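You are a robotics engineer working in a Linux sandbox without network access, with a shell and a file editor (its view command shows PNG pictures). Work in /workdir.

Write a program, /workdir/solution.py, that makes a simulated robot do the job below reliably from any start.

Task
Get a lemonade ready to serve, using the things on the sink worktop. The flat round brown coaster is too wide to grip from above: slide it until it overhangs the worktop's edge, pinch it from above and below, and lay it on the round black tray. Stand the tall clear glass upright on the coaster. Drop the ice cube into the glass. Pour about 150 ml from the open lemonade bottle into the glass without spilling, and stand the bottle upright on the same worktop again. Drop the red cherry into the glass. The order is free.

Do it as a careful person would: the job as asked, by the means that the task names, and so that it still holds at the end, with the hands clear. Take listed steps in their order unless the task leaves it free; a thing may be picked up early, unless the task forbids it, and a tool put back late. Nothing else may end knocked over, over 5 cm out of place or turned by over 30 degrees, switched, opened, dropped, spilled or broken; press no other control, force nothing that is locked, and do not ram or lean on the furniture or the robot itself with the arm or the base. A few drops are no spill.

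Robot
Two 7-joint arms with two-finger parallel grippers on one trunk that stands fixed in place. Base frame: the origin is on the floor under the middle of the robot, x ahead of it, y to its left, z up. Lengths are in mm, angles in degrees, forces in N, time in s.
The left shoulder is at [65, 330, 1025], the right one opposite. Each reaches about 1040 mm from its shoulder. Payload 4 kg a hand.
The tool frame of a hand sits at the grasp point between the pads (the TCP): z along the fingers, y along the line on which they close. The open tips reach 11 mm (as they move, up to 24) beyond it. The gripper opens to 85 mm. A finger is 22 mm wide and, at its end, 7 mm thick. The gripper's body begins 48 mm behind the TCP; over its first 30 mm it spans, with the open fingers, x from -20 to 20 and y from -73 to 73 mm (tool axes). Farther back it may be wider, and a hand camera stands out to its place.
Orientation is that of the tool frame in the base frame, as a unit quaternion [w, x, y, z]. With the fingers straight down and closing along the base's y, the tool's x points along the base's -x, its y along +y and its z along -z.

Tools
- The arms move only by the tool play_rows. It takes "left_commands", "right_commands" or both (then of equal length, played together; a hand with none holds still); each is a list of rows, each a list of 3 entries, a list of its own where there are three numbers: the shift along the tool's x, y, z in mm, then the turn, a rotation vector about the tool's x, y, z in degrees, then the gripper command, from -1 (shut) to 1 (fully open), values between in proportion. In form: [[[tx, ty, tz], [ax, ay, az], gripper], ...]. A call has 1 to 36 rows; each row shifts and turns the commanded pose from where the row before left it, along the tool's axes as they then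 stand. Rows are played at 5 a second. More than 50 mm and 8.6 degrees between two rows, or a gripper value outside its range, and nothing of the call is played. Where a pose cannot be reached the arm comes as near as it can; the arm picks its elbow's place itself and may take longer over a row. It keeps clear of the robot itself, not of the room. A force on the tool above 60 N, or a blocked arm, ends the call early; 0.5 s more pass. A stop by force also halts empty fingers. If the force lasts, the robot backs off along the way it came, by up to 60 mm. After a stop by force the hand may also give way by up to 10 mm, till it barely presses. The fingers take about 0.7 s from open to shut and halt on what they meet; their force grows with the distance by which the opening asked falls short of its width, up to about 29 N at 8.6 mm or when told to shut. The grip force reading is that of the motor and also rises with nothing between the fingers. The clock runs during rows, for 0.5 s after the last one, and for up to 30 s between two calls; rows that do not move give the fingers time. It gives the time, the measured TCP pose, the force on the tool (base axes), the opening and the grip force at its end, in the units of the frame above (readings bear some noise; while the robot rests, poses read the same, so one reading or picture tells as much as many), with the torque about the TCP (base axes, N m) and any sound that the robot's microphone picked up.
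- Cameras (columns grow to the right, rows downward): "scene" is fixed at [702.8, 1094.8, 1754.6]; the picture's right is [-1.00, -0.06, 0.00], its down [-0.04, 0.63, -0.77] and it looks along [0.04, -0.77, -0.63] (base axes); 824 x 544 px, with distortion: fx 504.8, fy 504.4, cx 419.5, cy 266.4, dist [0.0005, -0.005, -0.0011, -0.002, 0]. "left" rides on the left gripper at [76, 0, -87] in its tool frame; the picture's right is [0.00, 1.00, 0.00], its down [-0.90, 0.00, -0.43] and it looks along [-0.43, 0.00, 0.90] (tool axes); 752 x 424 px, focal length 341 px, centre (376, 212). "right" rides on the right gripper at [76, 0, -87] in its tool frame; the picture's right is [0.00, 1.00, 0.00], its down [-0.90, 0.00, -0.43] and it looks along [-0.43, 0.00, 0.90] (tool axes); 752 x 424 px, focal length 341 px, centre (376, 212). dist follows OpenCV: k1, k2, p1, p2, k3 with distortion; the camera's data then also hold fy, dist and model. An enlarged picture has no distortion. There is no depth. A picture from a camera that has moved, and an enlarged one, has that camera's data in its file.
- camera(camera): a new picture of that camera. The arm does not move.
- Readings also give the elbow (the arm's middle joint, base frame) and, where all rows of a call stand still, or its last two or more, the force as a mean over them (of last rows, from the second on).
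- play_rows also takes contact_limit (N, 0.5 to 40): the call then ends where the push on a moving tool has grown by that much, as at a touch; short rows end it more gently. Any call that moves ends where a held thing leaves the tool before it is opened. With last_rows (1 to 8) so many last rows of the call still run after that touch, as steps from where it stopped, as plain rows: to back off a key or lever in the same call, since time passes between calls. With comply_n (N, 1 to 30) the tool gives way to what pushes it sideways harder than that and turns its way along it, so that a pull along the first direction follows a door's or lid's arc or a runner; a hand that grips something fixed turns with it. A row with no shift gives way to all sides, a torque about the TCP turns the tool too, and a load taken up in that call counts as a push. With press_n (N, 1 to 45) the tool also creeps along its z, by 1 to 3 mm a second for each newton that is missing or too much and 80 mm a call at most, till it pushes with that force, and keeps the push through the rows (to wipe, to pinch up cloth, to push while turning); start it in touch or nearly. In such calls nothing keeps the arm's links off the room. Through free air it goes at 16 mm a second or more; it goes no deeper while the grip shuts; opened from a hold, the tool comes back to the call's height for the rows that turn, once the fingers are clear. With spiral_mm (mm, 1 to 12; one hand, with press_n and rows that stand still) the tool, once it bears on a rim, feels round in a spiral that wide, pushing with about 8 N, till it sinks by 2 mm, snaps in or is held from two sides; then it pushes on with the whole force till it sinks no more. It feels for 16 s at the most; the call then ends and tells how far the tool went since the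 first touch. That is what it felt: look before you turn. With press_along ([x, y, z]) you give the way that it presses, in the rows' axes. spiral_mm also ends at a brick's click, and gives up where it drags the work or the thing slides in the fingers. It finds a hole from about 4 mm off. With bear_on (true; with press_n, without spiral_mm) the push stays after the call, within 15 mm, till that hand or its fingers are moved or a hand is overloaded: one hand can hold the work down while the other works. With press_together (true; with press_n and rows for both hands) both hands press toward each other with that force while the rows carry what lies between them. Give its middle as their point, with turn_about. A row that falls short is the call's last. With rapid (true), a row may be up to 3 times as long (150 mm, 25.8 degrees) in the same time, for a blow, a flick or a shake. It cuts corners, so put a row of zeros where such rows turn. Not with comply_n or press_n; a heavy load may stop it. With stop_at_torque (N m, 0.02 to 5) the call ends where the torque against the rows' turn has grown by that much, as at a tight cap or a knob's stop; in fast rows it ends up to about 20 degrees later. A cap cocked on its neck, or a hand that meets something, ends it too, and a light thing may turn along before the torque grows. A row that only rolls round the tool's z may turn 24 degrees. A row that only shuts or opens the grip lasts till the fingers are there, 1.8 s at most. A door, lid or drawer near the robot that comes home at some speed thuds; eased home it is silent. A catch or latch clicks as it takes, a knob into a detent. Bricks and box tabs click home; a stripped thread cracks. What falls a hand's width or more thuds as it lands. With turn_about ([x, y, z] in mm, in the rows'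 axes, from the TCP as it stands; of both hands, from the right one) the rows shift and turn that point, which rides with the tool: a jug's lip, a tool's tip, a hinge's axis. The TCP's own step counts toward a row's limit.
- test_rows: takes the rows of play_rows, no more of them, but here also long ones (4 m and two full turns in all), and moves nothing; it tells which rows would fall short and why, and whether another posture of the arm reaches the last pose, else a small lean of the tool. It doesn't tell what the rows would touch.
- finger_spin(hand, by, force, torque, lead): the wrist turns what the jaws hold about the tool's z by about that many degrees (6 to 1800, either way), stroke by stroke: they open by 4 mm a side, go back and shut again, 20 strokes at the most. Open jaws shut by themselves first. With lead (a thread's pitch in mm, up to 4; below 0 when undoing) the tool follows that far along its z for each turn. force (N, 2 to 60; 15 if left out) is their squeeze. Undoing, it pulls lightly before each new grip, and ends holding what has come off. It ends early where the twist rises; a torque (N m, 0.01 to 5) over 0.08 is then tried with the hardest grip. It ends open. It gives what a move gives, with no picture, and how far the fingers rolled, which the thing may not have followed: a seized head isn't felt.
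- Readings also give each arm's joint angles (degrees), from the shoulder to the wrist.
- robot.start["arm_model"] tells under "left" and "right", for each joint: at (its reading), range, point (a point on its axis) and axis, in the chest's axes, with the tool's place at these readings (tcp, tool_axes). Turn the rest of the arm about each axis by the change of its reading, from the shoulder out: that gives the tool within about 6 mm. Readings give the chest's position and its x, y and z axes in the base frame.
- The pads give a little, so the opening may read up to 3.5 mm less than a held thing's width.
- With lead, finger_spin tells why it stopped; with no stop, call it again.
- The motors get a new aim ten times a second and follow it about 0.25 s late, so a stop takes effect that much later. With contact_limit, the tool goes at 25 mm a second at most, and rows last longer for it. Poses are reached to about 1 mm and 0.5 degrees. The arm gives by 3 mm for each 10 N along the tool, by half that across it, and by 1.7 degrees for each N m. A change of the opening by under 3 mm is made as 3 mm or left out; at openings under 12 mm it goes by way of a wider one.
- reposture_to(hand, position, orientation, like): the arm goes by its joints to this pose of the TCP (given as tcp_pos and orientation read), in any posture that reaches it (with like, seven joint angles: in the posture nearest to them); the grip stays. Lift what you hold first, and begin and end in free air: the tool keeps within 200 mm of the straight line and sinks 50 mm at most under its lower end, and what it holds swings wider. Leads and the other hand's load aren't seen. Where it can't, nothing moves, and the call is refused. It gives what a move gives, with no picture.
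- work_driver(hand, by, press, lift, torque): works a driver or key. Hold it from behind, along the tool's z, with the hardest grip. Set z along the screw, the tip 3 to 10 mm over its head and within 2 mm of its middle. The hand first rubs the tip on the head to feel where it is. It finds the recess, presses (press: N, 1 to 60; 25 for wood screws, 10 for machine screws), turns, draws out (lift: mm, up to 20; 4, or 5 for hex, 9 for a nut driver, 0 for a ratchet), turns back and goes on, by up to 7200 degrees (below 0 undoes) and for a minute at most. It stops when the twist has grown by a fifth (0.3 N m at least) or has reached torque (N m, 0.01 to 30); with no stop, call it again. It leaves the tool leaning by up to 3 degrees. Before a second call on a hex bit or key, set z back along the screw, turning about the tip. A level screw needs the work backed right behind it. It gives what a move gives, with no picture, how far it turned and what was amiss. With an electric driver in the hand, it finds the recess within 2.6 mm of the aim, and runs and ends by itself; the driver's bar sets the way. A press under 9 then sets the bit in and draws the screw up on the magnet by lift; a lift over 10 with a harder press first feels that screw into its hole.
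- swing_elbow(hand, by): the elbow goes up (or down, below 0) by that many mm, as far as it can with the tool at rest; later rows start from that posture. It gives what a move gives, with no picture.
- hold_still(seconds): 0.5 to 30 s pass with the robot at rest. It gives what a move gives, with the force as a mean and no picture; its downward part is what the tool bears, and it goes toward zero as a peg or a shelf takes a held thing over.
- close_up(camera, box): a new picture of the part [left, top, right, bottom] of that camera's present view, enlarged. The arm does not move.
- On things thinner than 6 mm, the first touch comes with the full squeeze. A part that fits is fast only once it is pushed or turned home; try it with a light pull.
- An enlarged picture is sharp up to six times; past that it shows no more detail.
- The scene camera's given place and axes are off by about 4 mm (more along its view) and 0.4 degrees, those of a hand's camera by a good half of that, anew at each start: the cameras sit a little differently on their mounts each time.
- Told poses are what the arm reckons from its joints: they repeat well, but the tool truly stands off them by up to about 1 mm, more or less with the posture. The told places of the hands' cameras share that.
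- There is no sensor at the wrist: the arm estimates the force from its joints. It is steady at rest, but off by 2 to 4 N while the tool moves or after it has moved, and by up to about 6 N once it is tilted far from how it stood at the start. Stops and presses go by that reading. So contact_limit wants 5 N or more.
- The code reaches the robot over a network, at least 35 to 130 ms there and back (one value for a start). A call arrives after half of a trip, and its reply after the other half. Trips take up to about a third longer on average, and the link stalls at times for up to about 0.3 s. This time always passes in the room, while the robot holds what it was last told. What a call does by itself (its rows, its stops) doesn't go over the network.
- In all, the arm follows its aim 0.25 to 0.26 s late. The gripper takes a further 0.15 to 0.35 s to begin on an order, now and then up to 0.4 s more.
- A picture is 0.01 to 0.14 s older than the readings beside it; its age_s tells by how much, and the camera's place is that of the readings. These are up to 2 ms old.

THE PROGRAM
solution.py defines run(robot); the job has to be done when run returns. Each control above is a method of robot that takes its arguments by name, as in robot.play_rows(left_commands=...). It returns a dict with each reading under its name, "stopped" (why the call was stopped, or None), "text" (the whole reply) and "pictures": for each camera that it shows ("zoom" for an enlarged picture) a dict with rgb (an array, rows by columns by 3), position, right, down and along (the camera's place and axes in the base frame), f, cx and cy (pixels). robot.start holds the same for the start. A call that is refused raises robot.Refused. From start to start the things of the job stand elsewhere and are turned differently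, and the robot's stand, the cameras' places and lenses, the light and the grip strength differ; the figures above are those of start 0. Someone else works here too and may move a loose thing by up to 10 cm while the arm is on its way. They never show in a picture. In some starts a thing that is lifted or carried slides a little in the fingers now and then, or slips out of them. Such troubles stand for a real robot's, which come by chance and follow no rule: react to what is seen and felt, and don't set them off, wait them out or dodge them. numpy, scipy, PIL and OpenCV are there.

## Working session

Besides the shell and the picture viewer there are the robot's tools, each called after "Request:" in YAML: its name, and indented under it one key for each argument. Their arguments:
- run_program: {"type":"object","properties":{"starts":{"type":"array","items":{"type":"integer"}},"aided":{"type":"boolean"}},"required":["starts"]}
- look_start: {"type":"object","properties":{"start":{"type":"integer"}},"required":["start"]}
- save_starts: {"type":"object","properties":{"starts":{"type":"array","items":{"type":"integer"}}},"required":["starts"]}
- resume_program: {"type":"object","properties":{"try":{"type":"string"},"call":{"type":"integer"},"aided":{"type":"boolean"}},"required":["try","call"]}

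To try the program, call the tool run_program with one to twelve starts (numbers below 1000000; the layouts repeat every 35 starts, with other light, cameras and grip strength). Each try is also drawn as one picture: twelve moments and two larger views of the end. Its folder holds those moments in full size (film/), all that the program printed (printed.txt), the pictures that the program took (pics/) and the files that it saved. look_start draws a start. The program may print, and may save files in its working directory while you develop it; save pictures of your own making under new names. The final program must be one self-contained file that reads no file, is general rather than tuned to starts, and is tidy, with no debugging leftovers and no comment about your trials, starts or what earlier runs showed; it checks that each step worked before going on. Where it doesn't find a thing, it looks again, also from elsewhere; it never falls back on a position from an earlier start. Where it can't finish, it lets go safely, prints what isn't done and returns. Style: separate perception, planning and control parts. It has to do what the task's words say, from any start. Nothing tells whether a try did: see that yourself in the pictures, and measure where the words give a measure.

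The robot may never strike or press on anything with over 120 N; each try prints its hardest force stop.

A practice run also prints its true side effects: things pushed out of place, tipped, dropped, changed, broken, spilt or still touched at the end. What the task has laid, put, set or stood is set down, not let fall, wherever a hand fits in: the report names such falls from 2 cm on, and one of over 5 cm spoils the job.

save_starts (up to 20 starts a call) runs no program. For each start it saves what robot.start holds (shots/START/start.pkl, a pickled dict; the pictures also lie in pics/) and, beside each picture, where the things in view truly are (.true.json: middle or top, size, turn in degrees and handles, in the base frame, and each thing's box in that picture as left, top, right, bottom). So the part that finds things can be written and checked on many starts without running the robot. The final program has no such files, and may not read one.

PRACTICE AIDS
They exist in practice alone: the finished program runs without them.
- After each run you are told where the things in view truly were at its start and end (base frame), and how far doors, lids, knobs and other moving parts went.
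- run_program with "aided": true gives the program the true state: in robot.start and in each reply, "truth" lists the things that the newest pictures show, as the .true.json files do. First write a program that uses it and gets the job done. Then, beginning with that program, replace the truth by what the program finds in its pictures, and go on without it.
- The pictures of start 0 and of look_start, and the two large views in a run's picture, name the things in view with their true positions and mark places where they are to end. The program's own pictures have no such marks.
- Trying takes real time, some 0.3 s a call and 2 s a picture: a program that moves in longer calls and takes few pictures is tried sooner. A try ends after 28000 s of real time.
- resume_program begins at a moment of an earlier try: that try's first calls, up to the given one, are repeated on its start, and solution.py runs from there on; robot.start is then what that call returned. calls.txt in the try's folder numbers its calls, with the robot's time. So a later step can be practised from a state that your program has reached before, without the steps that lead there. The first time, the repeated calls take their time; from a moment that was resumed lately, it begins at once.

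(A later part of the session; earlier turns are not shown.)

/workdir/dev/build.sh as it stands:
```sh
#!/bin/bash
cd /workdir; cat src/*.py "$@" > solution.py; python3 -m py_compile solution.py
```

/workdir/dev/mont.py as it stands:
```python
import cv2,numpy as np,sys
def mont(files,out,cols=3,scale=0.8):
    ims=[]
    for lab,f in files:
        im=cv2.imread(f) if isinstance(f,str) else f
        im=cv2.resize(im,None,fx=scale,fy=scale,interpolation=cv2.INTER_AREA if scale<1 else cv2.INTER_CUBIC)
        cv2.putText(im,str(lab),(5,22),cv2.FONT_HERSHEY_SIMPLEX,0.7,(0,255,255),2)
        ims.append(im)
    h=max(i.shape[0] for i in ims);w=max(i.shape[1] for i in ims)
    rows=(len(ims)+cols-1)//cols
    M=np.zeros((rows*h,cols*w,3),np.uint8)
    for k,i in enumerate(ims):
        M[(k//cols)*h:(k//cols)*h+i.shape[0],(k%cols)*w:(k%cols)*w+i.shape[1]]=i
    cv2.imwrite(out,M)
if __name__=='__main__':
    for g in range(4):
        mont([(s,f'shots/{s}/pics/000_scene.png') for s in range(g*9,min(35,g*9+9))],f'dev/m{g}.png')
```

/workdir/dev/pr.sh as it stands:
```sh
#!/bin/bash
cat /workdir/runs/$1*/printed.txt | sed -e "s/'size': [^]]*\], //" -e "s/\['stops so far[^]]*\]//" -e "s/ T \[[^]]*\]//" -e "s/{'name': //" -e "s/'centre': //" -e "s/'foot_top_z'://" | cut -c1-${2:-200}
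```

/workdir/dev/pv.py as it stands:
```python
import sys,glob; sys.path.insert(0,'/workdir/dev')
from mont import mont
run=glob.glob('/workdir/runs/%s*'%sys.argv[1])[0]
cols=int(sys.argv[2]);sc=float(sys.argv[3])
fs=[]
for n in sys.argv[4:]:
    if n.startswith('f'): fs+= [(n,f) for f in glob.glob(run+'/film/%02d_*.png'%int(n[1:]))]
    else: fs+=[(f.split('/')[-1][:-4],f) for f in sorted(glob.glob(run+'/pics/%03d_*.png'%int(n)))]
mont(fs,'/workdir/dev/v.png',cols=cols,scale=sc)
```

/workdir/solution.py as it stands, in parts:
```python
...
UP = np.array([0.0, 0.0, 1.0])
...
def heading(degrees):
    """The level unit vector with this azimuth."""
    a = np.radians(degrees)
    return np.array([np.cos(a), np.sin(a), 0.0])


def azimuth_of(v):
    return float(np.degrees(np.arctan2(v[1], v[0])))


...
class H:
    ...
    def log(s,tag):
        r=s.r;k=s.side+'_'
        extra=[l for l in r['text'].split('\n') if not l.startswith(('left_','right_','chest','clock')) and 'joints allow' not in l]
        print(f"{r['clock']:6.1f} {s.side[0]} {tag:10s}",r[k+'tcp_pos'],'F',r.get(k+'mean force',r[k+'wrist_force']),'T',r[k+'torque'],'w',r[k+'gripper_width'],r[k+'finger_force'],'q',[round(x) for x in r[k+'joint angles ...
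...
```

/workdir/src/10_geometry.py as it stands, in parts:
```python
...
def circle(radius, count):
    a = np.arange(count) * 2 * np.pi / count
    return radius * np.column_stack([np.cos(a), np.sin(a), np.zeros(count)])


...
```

```bash
cd /workdir; dev/pr.sh 008 150 | grep -v ' go '; ls runs/008*/pics/*.png | xargs -n1 basename | tr '\n' ' '
```

```text
 130.4 l still      [791.5, 176.9, 1035.3] F [2.16, -0.21, 0.8] w 58.0 27.9 q [-5, 50, -27, 108, -3, -66, 82]  
 132.1 l still      [791.5, 176.9, 1035.3] F [2.12, -0.23, 0.85] w 58.0 28.0 q [-5, 50, -27, 108, -3, -66, 82]  
tilt 60
   truth 'lemonade bottle', [789.0, 163.0, 1044.0], 'yaw': -33.0, 'tilt': 60,  [945.0, 1142.0]}
 137.6 l still      [791.8, 182.2, 1048.4] F [1.2, -0.14, -1.42] w 58.0 28.7 q [-4, 47, -25, 108, -3, -63, 85]  
 139.3 l still      [791.7, 182.1, 1048.4] F [1.19, -0.12, -1.44] w 58.0 28.0 q [-4, 47, -25, 108, -3, -63, 85]  
tilt 66
   truth 'lemonade bottle', [790.0, 168.0, 1055.0], 'yaw': -29.0, 'tilt': 65,  [964.0, 1146.0]}
 144.6 l still      [793.0, 185.2, 1056.8] F [1.97, -0.78, -0.89] w 58.0 27.9 q [-4, 46, -23, 108, -3, -63, 88]  
 146.3 l still      [793.0, 185.1, 1056.8] F [1.94, -0.8, -0.91] w 58.0 28.0 q [-4, 46, -23, 108, -3, -63, 88]  
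tilt 70
   truth 'lemonade bottle', [791.0, 170.0, 1063.0], 'yaw': -26.0, 'tilt': 70,  [979.0, 1146.0]}
 151.2 l still      [793.0, 186.1, 1064.1] F [0.91, -1.55, 0.38] w 58.0 27.8 q [-3, 45, -22, 108, -3, -61, 90]  
 152.8 l still      [793.0, 186.1, 1064.1] F [0.93, -1.54, 0.37] w 58.0 28.8 q [-3, 45, -22, 108, -3, -61, 90]  
tilt 73
   truth 'lemonade bottle', [791.0, 171.0, 1069.0], 'yaw': -24.0, 'tilt': 73,  [990.0, 1148.0]}
 158.1 l still      [793.6, 187.0, 1070.0] F [1.63, 0.14, -0.11] w 58.0 28.5 q [-2, 44, -21, 108, -4, -60, 92]  
 159.7 l still      [793.6, 187.0, 1070.0] F [1.67, 0.15, -0.1] w 58.0 28.3 q [-2, 44, -21, 108, -4, -60, 92]  
tilt 76
   truth 'lemonade bottle', [791.0, 172.0, 1074.0], 'yaw': -22.0, 'tilt': 76,  [1001.0, 1148.0]}
 164.8 l still      [792.8, 188.6, 1074.9] F [1.3, 0.31, -1.07] w 58.0 28.3 q [-2, 43, -20, 108, -3, -60, 93]  
 166.4 l still      [792.8, 188.6, 1074.9] F [1.27, 0.32, -1.0] w 58.0 28.0 q [-2, 43, -20, 108, -3, -60, 93]  
tilt 78
   truth 'lemonade bottle', [791.0, 173.0, 1078.0], 'yaw': -20.0, 'tilt': 78,  [1008.0, 1148.0]}
 171.2 l still      [794.0, 188.8, 1080.0] F [1.47, 0.87, 0.07] w 58.0 28.3 q [-2, 42, -20, 107, -3, -59, 95]  
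 172.8 l still      [794.0, 188.8, 1080.0] F [1.5, 0.93, 0.1] w 58.0 28.4 q [-2, 42, -20, 107, -3, -59, 95]  
tilt 80
   truth 'lemonade bottle', [792.0, 173.0, 1083.0], 'yaw': -19.0, 'tilt': 79,  [1016.0, 1150.0]}
 177.8 l still      [793.6, 188.8, 1084.7] F [1.0, -0.07, -1.08] w 58.0 28.4 q [-1, 41, -19, 107, -4, -58, 96]  
 179.4 l still      [793.6, 188.8, 1084.8] F [0.99, -0.04, -1.07] w 58.0 28.6 q [-1, 41, -19, 107, -4, -58, 96]  
tilt 82
   truth 'lemonade bottle', [791.0, 173.0, 1087.0], 'yaw': -17.0, 'tilt': 82,  [1024.0, 1150.0]}
 184.1 l still      [792.8, 189.3, 1088.6] F [2.93, 0.19, -0.96] w 58.0 28.4 q [-2, 41, -19, 107, -4, -57, 98]  
 185.8 l still      [792.8, 189.3, 1088.6] F [2.95, 0.21, -0.82] w 58.0 28.6 q [-2, 41, -19, 107, -4, -57, 98]  
tilt 84
   truth 'lemonade bottle', [791.0, 174.0, 1091.0], 'yaw': -16.0, 'tilt': 84,  [1031.0, 1150.0]}
 190.9 l still      [793.0, 189.5, 1093.9] F [0.06, 0.44, -0.09] w 58.0 28.6 q [-1, 40, -18, 107, -4, -57, 100]  
 192.5 l still      [793.0, 189.5, 1093.9] F [0.09, 0.46, 0.05] w 58.0 28.3 q [-1, 40, -18, 107, -4, -57, 100]  
tilt 86
   truth 'lemonade bottle', [791.0, 174.0, 1095.0], 'yaw': -14.0, 'tilt': 86,  [1040.0, 1151.0]}
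 197.3 l still      [794.0, 189.2, 1098.5] F [2.11, 0.71, -0.45] w 58.0 27.6 q [-1, 40, -18, 107, -4, -56, 101]  
 198.9 l still      [794.0, 189.2, 1098.5] F [2.11, 0.73, -0.26] w 58.0 27.9 q [-1, 40, -18, 107, -4, -56, 101]  
tilt 88
   truth 'lemonade bottle', [792.0, 173.0, 1099.0], 'yaw': -12.0, 'tilt': 88,  [1048.0, 1150.0]}
 203.9 l still      [793.3, 188.5, 1103.0] F [1.22, 1.27, -0.13] w 58.0 27.5 q [0, 39, -17, 107, -4, -55, 103]  
 205.5 l still      [793.3, 188.5, 1103.0] F [1.22, 1.24, 0.04] w 58.0 27.6 q [0, 39, -17, 107, -4, -55, 103]  
tilt 90
   truth 'lemonade bottle', [791.0, 173.0, 1103.0], 'yaw': -11.0, 'tilt': 90,  [1056.0, 1151.0]}
 213.8 l still      [799.0, 218.0, 1055.2] F [0.7, -0.37, 1.8] w 56.8 24.6 q [-24, 56, -50, 107, 0, -61, 40]  
097_scene.png 098_scene.png 101_right.png 107_right.png 112_right.png 117_right.png 122_right.png 126_right.png 127_zoom.png 132_right.png 137_right.png 141_right.png 146_right.png 147_zoom.png 152_right.png 156_right.png 161_right.png 162_zoom.png 165_right.png 166_left.png 167_zoom.png 170_zoom.png 172_zoom.png 174_zoom.png 
```

```bash
cd /workdir; ls -l --time-style=full-iso runs/008*/ dev/exp2.py | awk '{print $7,$9}'; ls -l --time-style=full-iso runs/008*/pics/*.png | awk '{print $7,$9}' | head -30;  python3 dev/pv.py 008 3 0.85 107 126 137 141 146 152 156 161 165
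```

```text
03:28:40.948617066 dev/exp2.py
 
 
 
00:00:00.000000000 calls.txt
03:49:45.349114741 film
00:00:00.000000000 film.png
03:48:25.645995621 pics
03:48:23.251713614 printed.txt
03:29:24.514719820 solution.py
00:00:00.000000000 runs/008_start0/pics/097_scene.png
00:00:00.000000000 runs/008_start0/pics/098_scene.png
00:00:00.000000000 runs/008_start0/pics/101_right.png
00:00:00.000000000 runs/008_start0/pics/107_right.png
00:00:00.000000000 runs/008_start0/pics/112_right.png
00:00:00.000000000 runs/008_start0/pics/117_right.png
00:00:00.000000000 runs/008_start0/pics/122_right.png
00:00:00.000000000 runs/008_start0/pics/126_right.png
00:00:00.000000000 runs/008_start0/pics/127_zoom.png
00:00:00.000000000 runs/008_start0/pics/132_right.png
00:00:00.000000000 runs/008_start0/pics/137_right.png
00:00:00.000000000 runs/008_start0/pics/141_right.png
00:00:00.000000000 runs/008_start0/pics/146_right.png
00:00:00.000000000 runs/008_start0/pics/147_zoom.png
00:00:00.000000000 runs/008_start0/pics/152_right.png
00:00:00.000000000 runs/008_start0/pics/156_right.png
00:00:00.000000000 runs/008_start0/pics/161_right.png
00:00:00.000000000 runs/008_start0/pics/162_zoom.png
00:00:00.000000000 runs/008_start0/pics/165_right.png
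00:00:00.000000000 runs/008_start0/pics/166_left.png
00:00:00.000000000 runs/008_start0/pics/167_zoom.png
00:00:00.000000000 runs/008_start0/pics/170_zoom.png
00:00:00.000000000 runs/008_start0/pics/172_zoom.png
00:00:00.000000000 runs/008_start0/pics/174_zoom.png
```

View /workdir/dev/v.png

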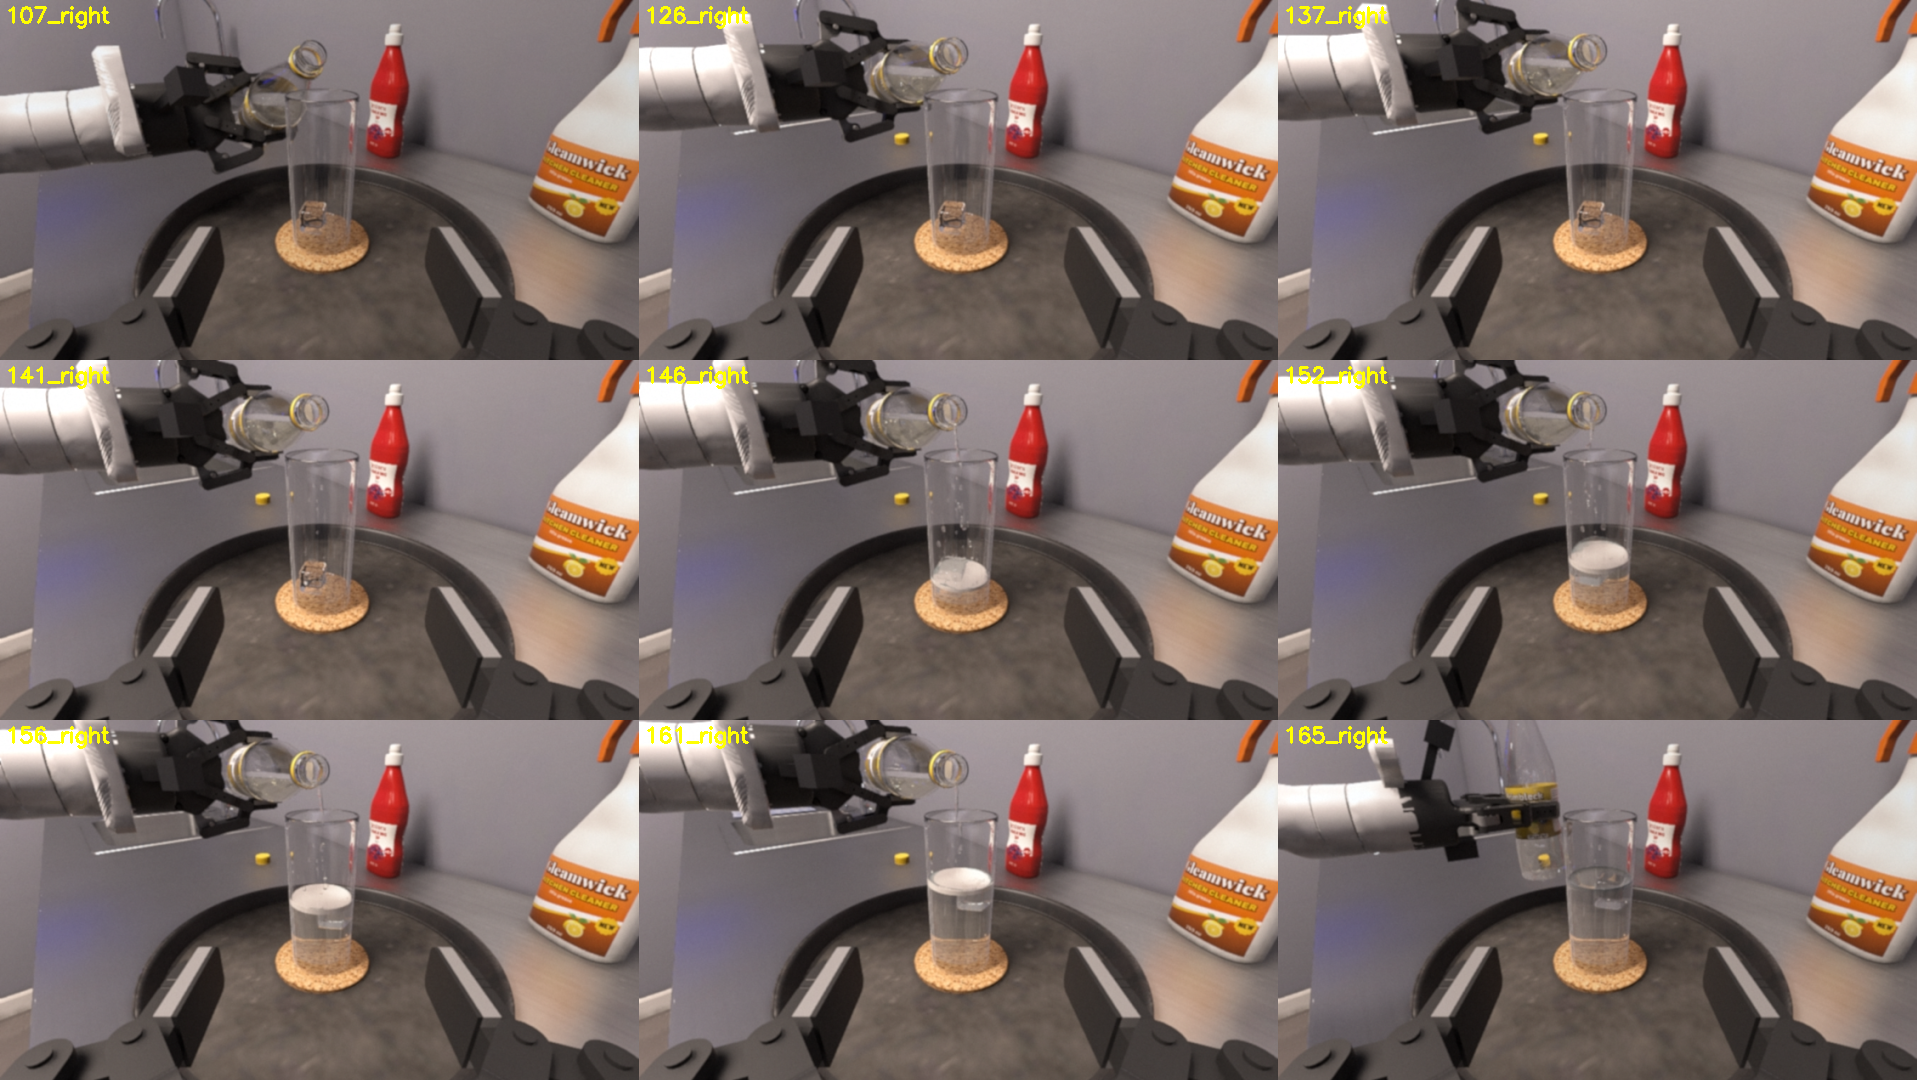

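```bash
cd /workdir; python3 dev/pv.py 008 2 1.0 162 167 170 172 174 166
```

```text
(no output)
```

View /workdir/dev/v.png

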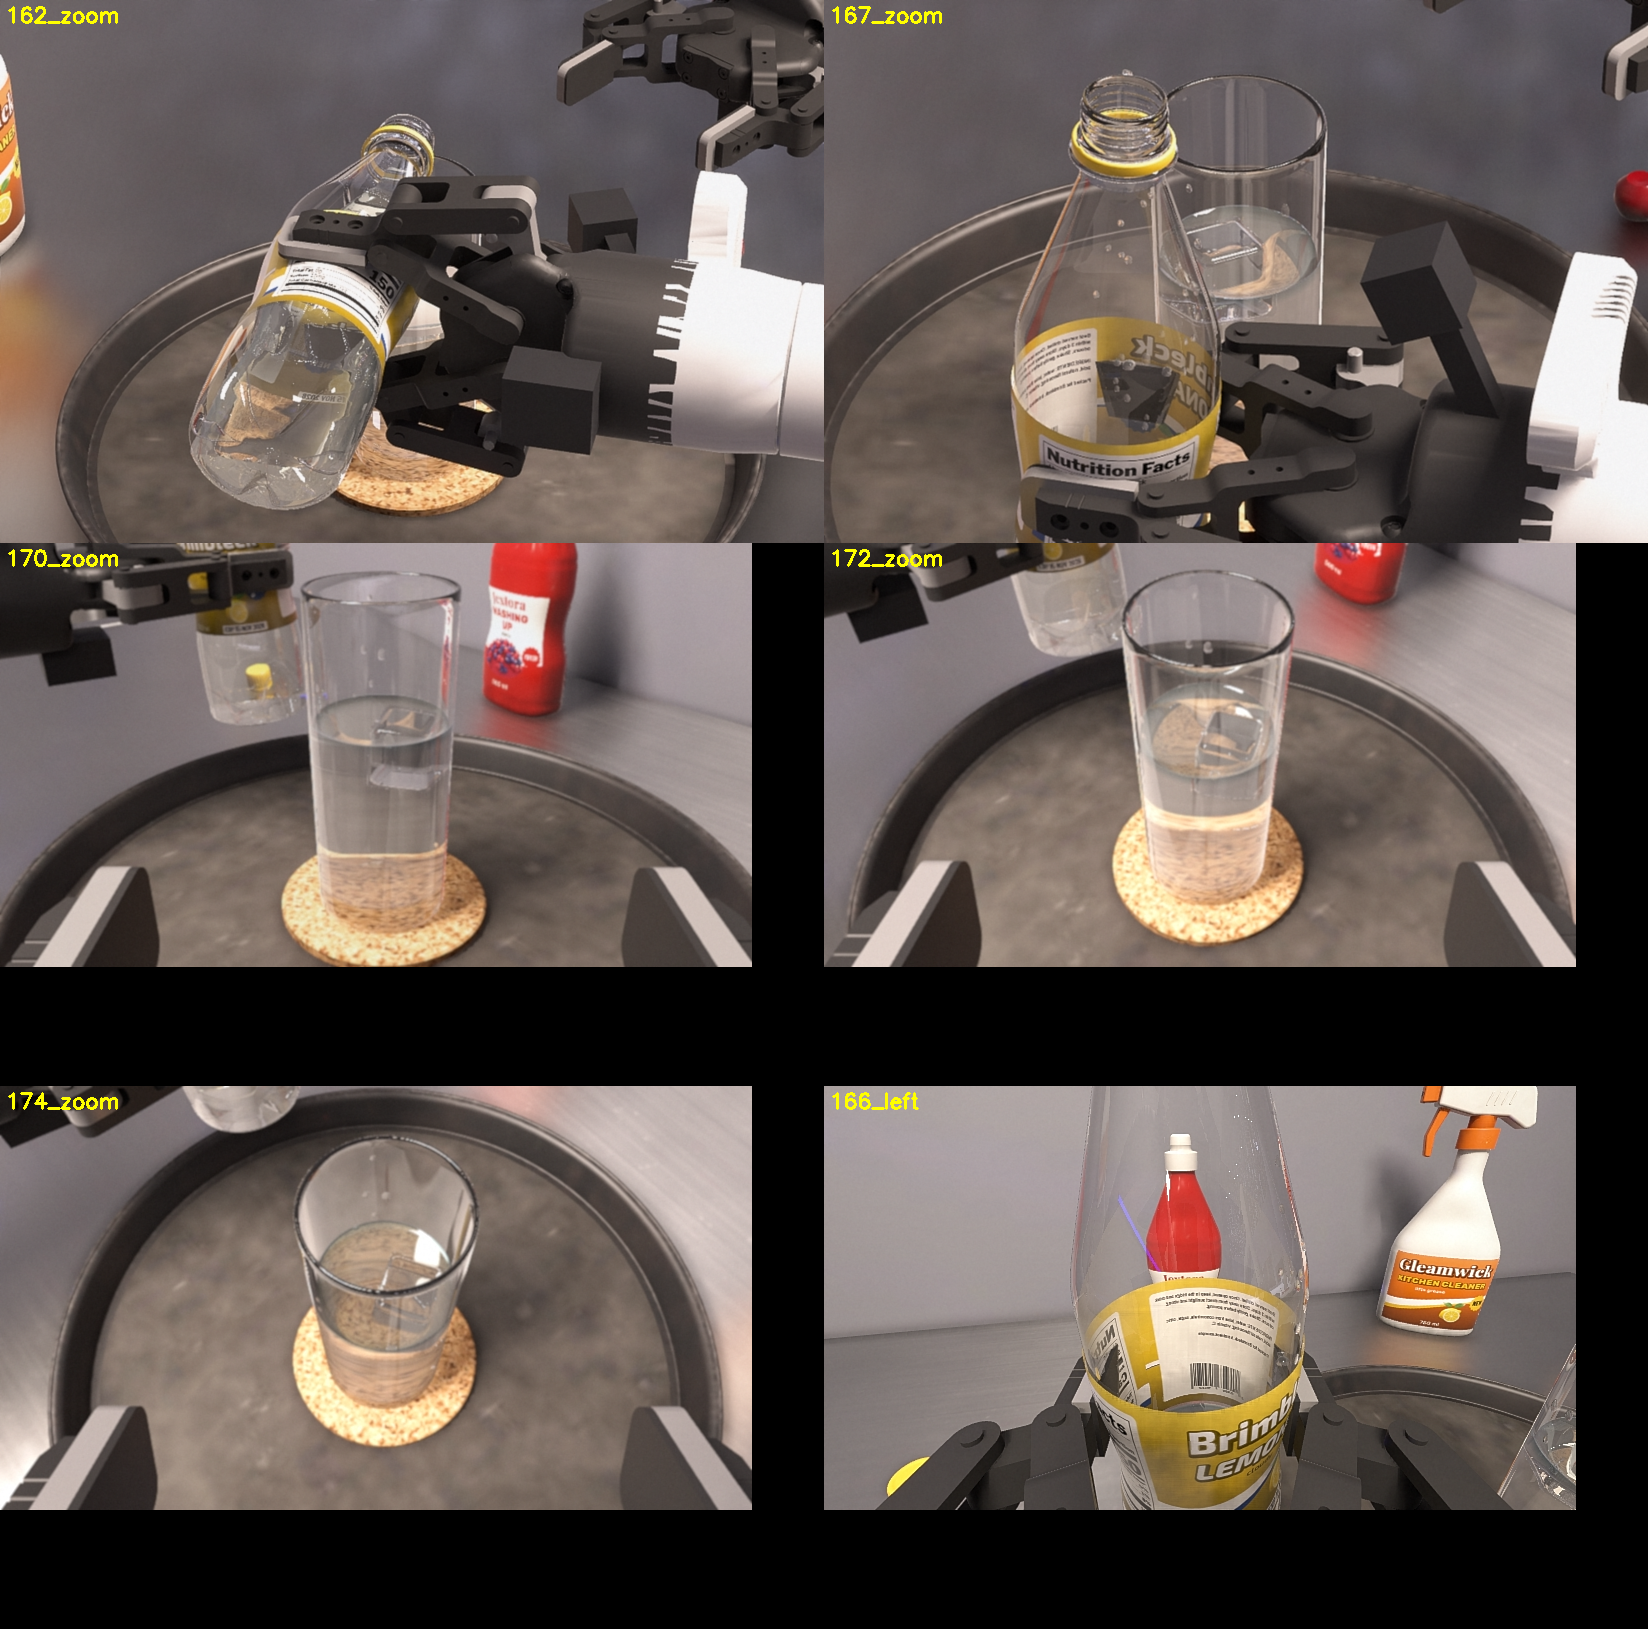

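```bash
cd /workdir
cat > dev/util.py <<'E'
import json,cv2,glob,numpy as np,pickle
def load(path):
    d=json.load(open(path[:-4]+'.json'))
    d={k:(np.array(v) if isinstance(v,list) else v) for k,v in d.items()}
    d['rgb']=cv2.imread(path)[...,::-1].copy(); return d
def rp(run,n): return load(glob.glob('/workdir/runs/%03d*/pics/%03d_*.png'%(run,n))[0])
def proj(p,X):
    d=np.array(X)-p['position']; z=d@p['along']
    return np.stack([p['cx']+p['f']*(d@p['right'])/z, p['cy']+p['f']*(d@p['down'])/z],-1)
def ring(c,r,z,n=90):
    a=np.arange(n)*2*np.pi/n; return np.c_[c[0]+r*np.cos(a),c[1]+r*np.sin(a),np.full(n,z)]
def crop(p,X,curves,S=3,pad=25):
    uv=proj(p,X);lo=np.maximum(uv.min(0)-pad,0).astype(int);hi=(uv.max(0)+pad).astype(int)
    im=cv2.resize(p['rgb'][lo[1]:hi[1],lo[0]:hi[0],::-1],None,fx=S,fy=S,interpolation=cv2.INTER_CUBIC)
    for c in curves:
        for u,v in (proj(p,c)-lo)*S: cv2.circle(im,(int(u),int(v)),1,(0,255,0),-1)
    return im
def side(ims,out='/workdir/dev/v.png'):
    h=max(i.shape[0] for i in ims); cv2.imwrite(out,np.hstack([np.pad(i,((0,h-i.shape[0]),(0,4),(0,0))) for i in ims]))
E
python3 - <<'E'
import sys; sys.path.insert(0,'/workdir/dev')
from util import *
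ims=[]
b=(766,587)
for p,S in ((rp(7,87),3.5),(rp(3,1),2)):
    cs=[ring(b,r,910+z,30) for r,z in ((30,5),(32,65),(33,137),(15.5,213),(12.5,233))]
    ims.append(crop(p,np.vstack(cs),cs,S))
g=(769,50);p=rp(8,170)
cs=[ring(g,r,920+z,30) for r,z in ((31,0),(29.5,95),(31,150))]
ims.append(crop(p,np.vstack(cs),cs,2.5))
p=rp(3,2);g=(787,-449)
cs=[ring(g,r,910+z,30) for r,z in ((31,0),(29,14),(31,150))]
ims.append(crop(p,np.vstack(cs),cs,2.8))
side(ims)
E
```

```text
(no output)
```

View /workdir/dev/v.png

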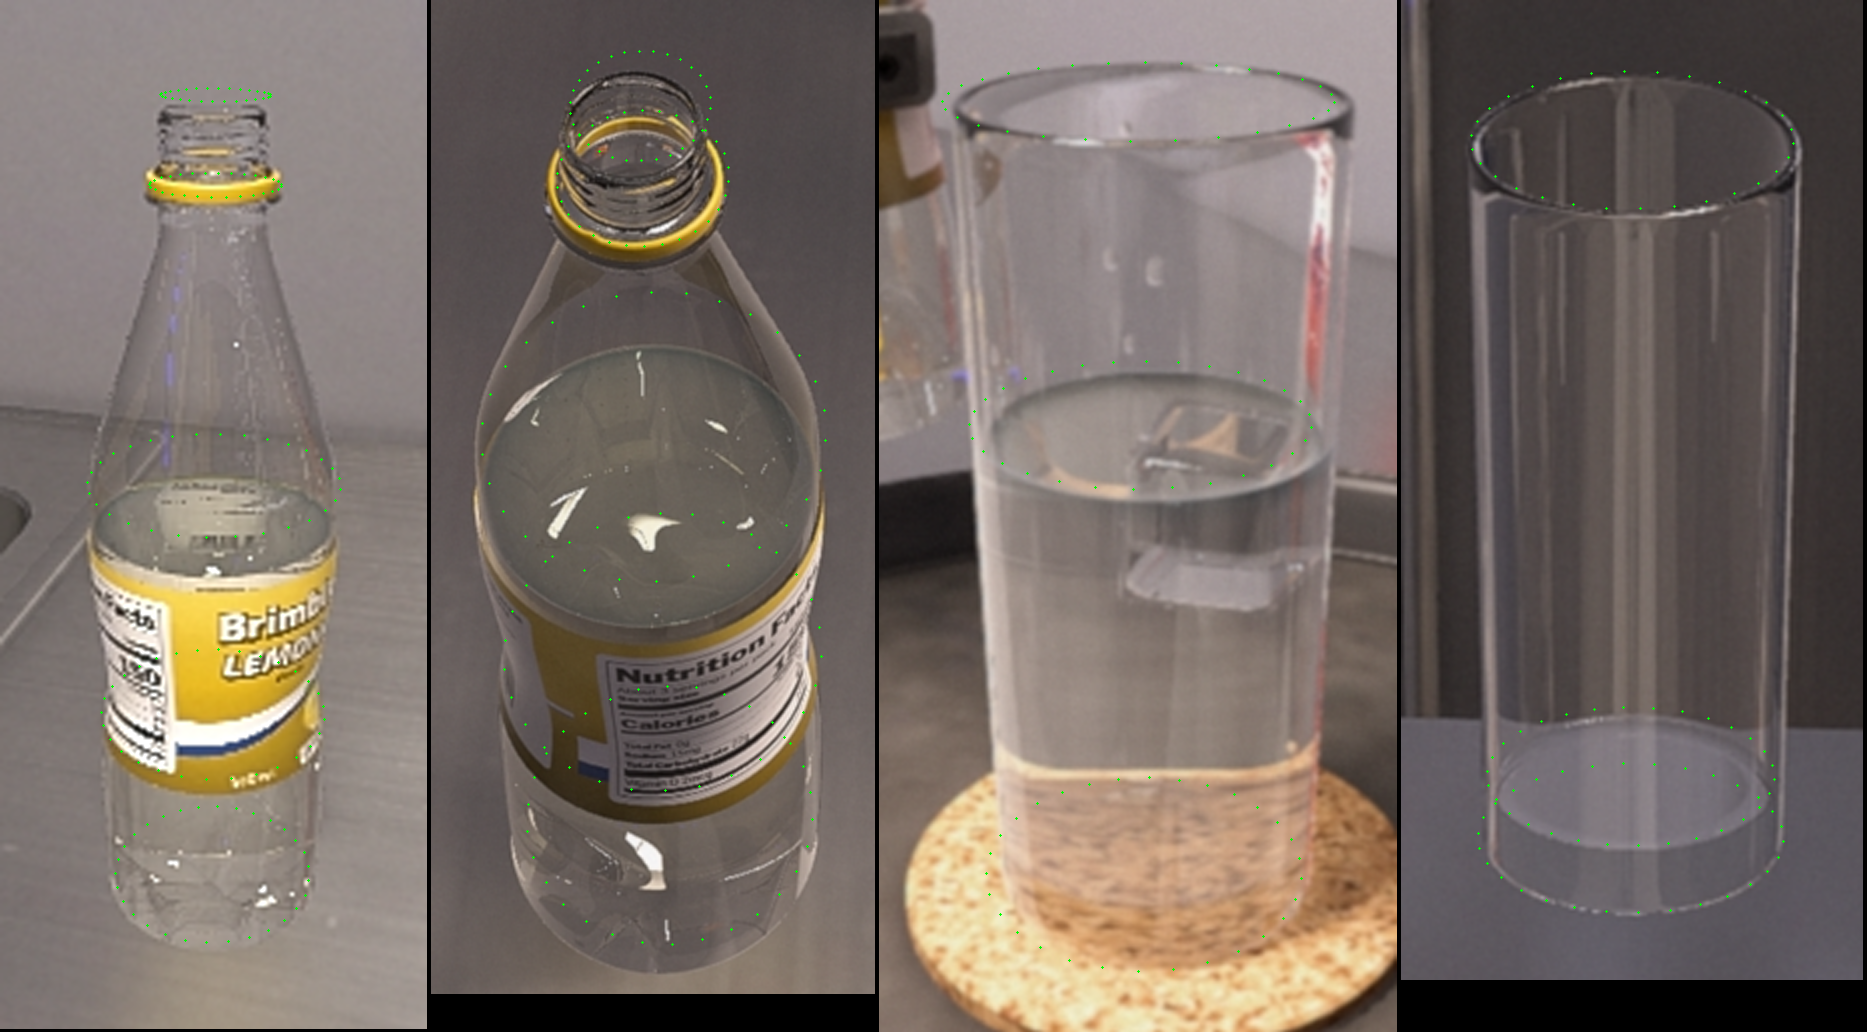

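```bash
cd /workdir
cat > src/05_things.py <<'E'

# Sizes of the things, in mm.
WORKTOP_HEIGHT, WORKTOP_DEPTH = 910.0, 610.0
TRAY_RADIUS, TRAY_RIM, TRAY_FLOOR = 175.0, 24.0, 4.0
COASTER_RADIUS, COASTER_THICKNESS = 50.0, 6.0
GLASS_RADIUS, GLASS_HEIGHT, GLASS_FLOOR = 32.0, 150.0, 14.0
BOTTLE_RADIUS, BOTTLE_HEIGHT = 33.0, 230.0
ICE_SIDE, ICE_HEIGHT = 26.0, 24.0
CHERRY_RADIUS = 10.0
E
cat > src/20_picture.py <<'E'


# ======================================================================
# Perception
# ======================================================================

class Picture:
    """A camera picture with its geometry and the maps that are derived from it."""

    def __init__(self, data, hidden=()):
        self.rgb = data["rgb"]
        self.position = np.array(data["position"], float)
        self.axes = np.array([data["right"], data["down"], data["along"]], float)
        self.focal = np.array([data["f"], data.get("fy", data["f"])])
        self.centre = np.array([data["cx"], data["cy"]])
        self.dist = np.array(data.get("dist", np.zeros(5)), float)
        self.free = np.ones(self.rgb.shape[:2], np.float32)
        for part in hidden:
            outline = cv2.convexHull(np.clip(self.project(part), -4000, 4000).astype(np.int32))
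            cv2.fillConvexPoly(self.free, outline, 0.0)

    def project(self, points):
        seen = ((np.asarray(points) - self.position) @ self.axes.T).astype(np.float32)
        depth = np.maximum(seen[..., 2], 1.0)
        x, y = seen[..., 0] / depth, seen[..., 1] / depth
        if self.dist.any():
            k1, k2, p1, p2, k3 = self.dist
            r = np.minimum(x * x + y * y, 2.0)
            bulge = 1 + r * (k1 + r * (k2 + r * k3))
            x, y = (x * bulge + 2 * p1 * x * y + p2 * (r + 2 * x * x),
                    y * bulge + 2 * p2 * x * y + p1 * (r + 2 * y * y))
        return (np.stack([x, y], -1) * self.focal + self.centre).astype(np.float32)

    def pixel_size(self, point):
        """Millimetres per pixel at a point."""
        return max(float((point - self.position) @ self.axes[2]), 1.0) / self.focal[0]

    @staticmethod
    def sample(image, pixels):
        """The values of a map at these pixels; zero outside of it."""
        flat = pixels.reshape(-1, 2)
        padded = np.zeros((-(-len(flat) // 1024) * 1024, 2), np.float32)
        padded[:len(flat)] = flat
        values = cv2.remap(image, padded.reshape(-1, 1024, 2), None, cv2.INTER_LINEAR)
        return values.reshape(len(padded), -1)[:len(flat)].reshape(pixels.shape[:-1] + image.shape[2:])

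    def shows(self, points):
        return self.sample(self.free, self.project(points))

    @cached_property
    def colour(self):
        """Logarithms of red, green and blue, without the camera's colour cast."""
        logs = np.log(cv2.GaussianBlur(self.rgb.astype(np.float32), (0, 0), 0.7) + 25.0)
        return logs - np.median(logs - logs.mean(2, keepdims=True), axis=(0, 1))

    @cached_property
    def edges(self):
        """Per pixel: the doubled direction of an edge or line, as long as it stands out (0 to 1)."""
        gx = cv2.Scharr(self.colour, cv2.CV_32F, 1, 0) / 32
        gy = cv2.Scharr(self.colour, cv2.CV_32F, 0, 1) / 32
        tensor = np.dstack([(gx * gx - gy * gy).mean(2), (2 * gx * gy).mean(2), (gx * gx + gy * gy).mean(2)])
        tensor = cv2.GaussianBlur(tensor, (0, 0), 0.9)
        energy = tensor[..., 2]
        grain = max(4 * float(np.median(energy[energy > 0])), 2e-5)
        around = cv2.GaussianBlur(energy, (0, 0), 3.0)
        return tensor[..., :2] * (self.free / (0.7 * energy + 0.6 * around + grain))[..., None]

    def support(self, points, tangents):
        """How well an edge in the picture runs through each point along its tangent."""
        pixels = self.project(points)
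        along = self.project(points + tangents) - pixels
        a, b = along[..., 0], along[..., 1]
        found = self.sample(self.edges, pixels)
        return (found[..., 0] * (b * b - a * a) - found[..., 1] * 2 * a * b) / (a * a + b * b + 1e-12)


def hoop(radius, height, count):
    """Points and tangents of a level circle."""
    points = circle(1.0, count)
    return points * radius + UP * height, np.cross(UP, points)


def grid(centre, reach, step):
    """Points of a level square around a centre, in rows and columns."""
    offsets = np.arange(-round(reach / step), round(reach / step) + 1) * step
    x, y = np.meshgrid(offsets, offsets, indexing="ij")
    return centre + np.stack([x, y, np.zeros_like(x)], -1)


def in_parts(score, places, size=3000):
    """Scores many places, a part at a time."""
    return np.concatenate([score(places[i:i + size]) for i in range(0, len(places), size)])


def best_place(score, places, step):
    """The place that scores highest, refined from its grid to a fraction of a millimetre."""
    while True:
        values = in_parts(score, places)
        place = places[values.argmax()]
        if step < 0.5:
            return place, float(values.max())
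        places, step = grid(place, step, step / 3).reshape(-1, 3), step / 3


def tray_score(pictures, places):
    rim, along = hoop(TRAY_RADIUS - 1, TRAY_RIM, 48)
    return np.mean([p.support(places[:, None] + rim, along).mean(1) for p in pictures], 0)


def line_scores(pictures, origin, normals, offsets, span):
    """Support for level lines, one for each normal and each offset from the origin."""
    scores = []
    for normal in normals:
        along = np.cross(UP, normal)
        points = origin + offsets[:, None, None] * normal + span[:, None] * along
        seen = sum(p.shows(points).sum(1) for p in pictures)
        scores.append(sum(p.support(points, along).sum(1) for p in pictures) / (seen + len(span) / 4))
    return np.array(scores)


def nearest_line(scores, offsets):
    """The offset of the first clear line, going outward."""
    peaks = (scores == ndimage.maximum_filter1d(scores, 7)) & (scores >= 0.6 * scores.max())
    return float(offsets[peaks.argmax()])


def find_front(pictures, tray):
    """Azimuth into the worktop, and how far its front edge lies before the tray's middle."""
    azimuths = azimuth_of(tray) + np.arange(-60, 60, 0.5)
    offsets = np.arange(TRAY_RADIUS + 10, 340, 2.0)
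    scores = line_scores(pictures, tray, [-heading(a) for a in azimuths], offsets, np.linspace(-450, 450, 60))
    best = scores.max(1).argmax()
    return azimuths[best], nearest_line(scores[best], offsets)
E
cat > src/00_head.py <<'E'
"""Serve a lemonade."""
import itertools
from dataclasses import dataclass, field
from functools import cached_property

import cv2
import numpy as np
from scipy import ndimage
from scipy.spatial.transform import Rotation
E
dev/build.sh; cat > dev/t_scene.py <<'E'
import sys; sys.path.insert(0,'/workdir')
from solution import *
import pickle,json,time
for s in range(35):
    st=pickle.load(open(f'shots/{s}/start.pkl','rb'))
    T={x['name']:x for x in json.load(open(f'shots/{s}/pics/000_scene.true.json'))['things']}
    t=time.time()
    p=Picture(st['pictures']['scene'])
    pl=grid(np.array([600,0,910.]),900,5).reshape(-1,3); r=np.hypot(pl[:,0],pl[:,1]); pl=pl[(r>450)&(r<1000)&(pl[:,0]>200)]
    c,sc=best_place(lambda x:tray_score([p],x),pl,5)
    t1=time.time()
    az,off=find_front([p],c)
    print(s,(c[:2]-T['round tray']['centre'][:2]).round(1),round(sc,2),round(az-T['right sink unit worktop']['yaw']-90,1),off,round(t1-t,1),round(time.time()-t1,1))
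E
python3 dev/t_scene.py
```

```text
0 [1.5 7.8] 0.85 -0.2 243.0 1.5 0.7
1 [ -7.2 -18.5] 0.8 0.0 239.0 1.1 0.8
2 [-0.9  5.4] 0.84 -0.6 243.0 1.0 0.8
3 [ 4.4 -4.8] 0.83 -0.3 241.0 1.1 0.8
4 [ 1.9 -0.4] 0.83 0.0 243.0 1.0 0.7
5 [-3.3  3.9] 0.91 -0.2 243.0 1.1 0.8
6 [5.2 8. ] 0.91 -0.2 243.0 1.1 0.8
7 [  4.1 -12.4] 0.79 -0.4 243.0 1.1 0.7
8 [0.9 1.3] 0.88 -0.4 251.0 1.1 0.5
9 [-3.5  3.3] 0.86 -0.0 243.0 0.9 0.5
10 [ 6.9 25. ] 0.89 -0.0 263.0 0.9 0.4
11 [ -3.9 -14.8] 0.86 -0.5 239.0 0.8 0.5
12 [ 8.9 -4.8] 0.78 -0.3 237.0 1.2 1.0
13 [ -8.5 -14.3] 0.92 -0.2 243.0 1.2 1.0
14 [-1.7  1.9] 0.92 0.2 245.0 1.1 0.7
15 [ 1.9 -0.9] 0.89 0.4 239.0 1.2 0.8
16 [-1.1 -6.5] 0.78 -0.0 241.0 0.8 0.5
17 [ 5.7 -0.7] 0.74 -0.5 239.0 0.8 0.4
18 [-4.8 -6.7] 0.83 -0.1 239.0 0.8 0.5
19 [ 2.8 -0.7] 0.82 -0.4 243.0 0.9 0.6
20 [ 1.9 -8.7] 0.81 -0.0 241.0 0.8 0.4
21 [-4.3 26.3] 0.75 0.1 239.0 0.8 0.5
22 [-0.6  0.9] 0.87 0.1 241.0 0.8 0.5
23 [ -5.7 -15.6] 0.8 -0.2 239.0 0.9 0.7
24 [-5.7 -3. ] 0.83 0.1 239.0 0.9 0.6
25 [0.9 9.6] 0.93 0.1 241.0 0.9 0.4
26 [ 3.7 -0.6] 0.89 -0.1 249.0 1.0 1.0
27 [ 3.5 19.8] 0.91 -0.3 245.0 1.0 0.5
28 [-12.2  -5.2] 0.91 -0.4 243.0 1.0 0.6
29 [  3.5 -13.9] 0.89 -0.2 243.0 0.9 0.8
30 [  2.4 -12.6] 0.76 0.0 243.0 0.9 0.6
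31 [ 3.7 -8. ] 0.92 -0.2 247.0 0.8 0.7
32 [-9.3 -0.9] 0.8 5.4 201.0 1.0 0.8
33 [-6.3  9.4] 0.79 -0.2 247.0 1.2 0.7
34 [-2.2  6.5] 0.89 -0.2 241.0 1.2 0.6
```

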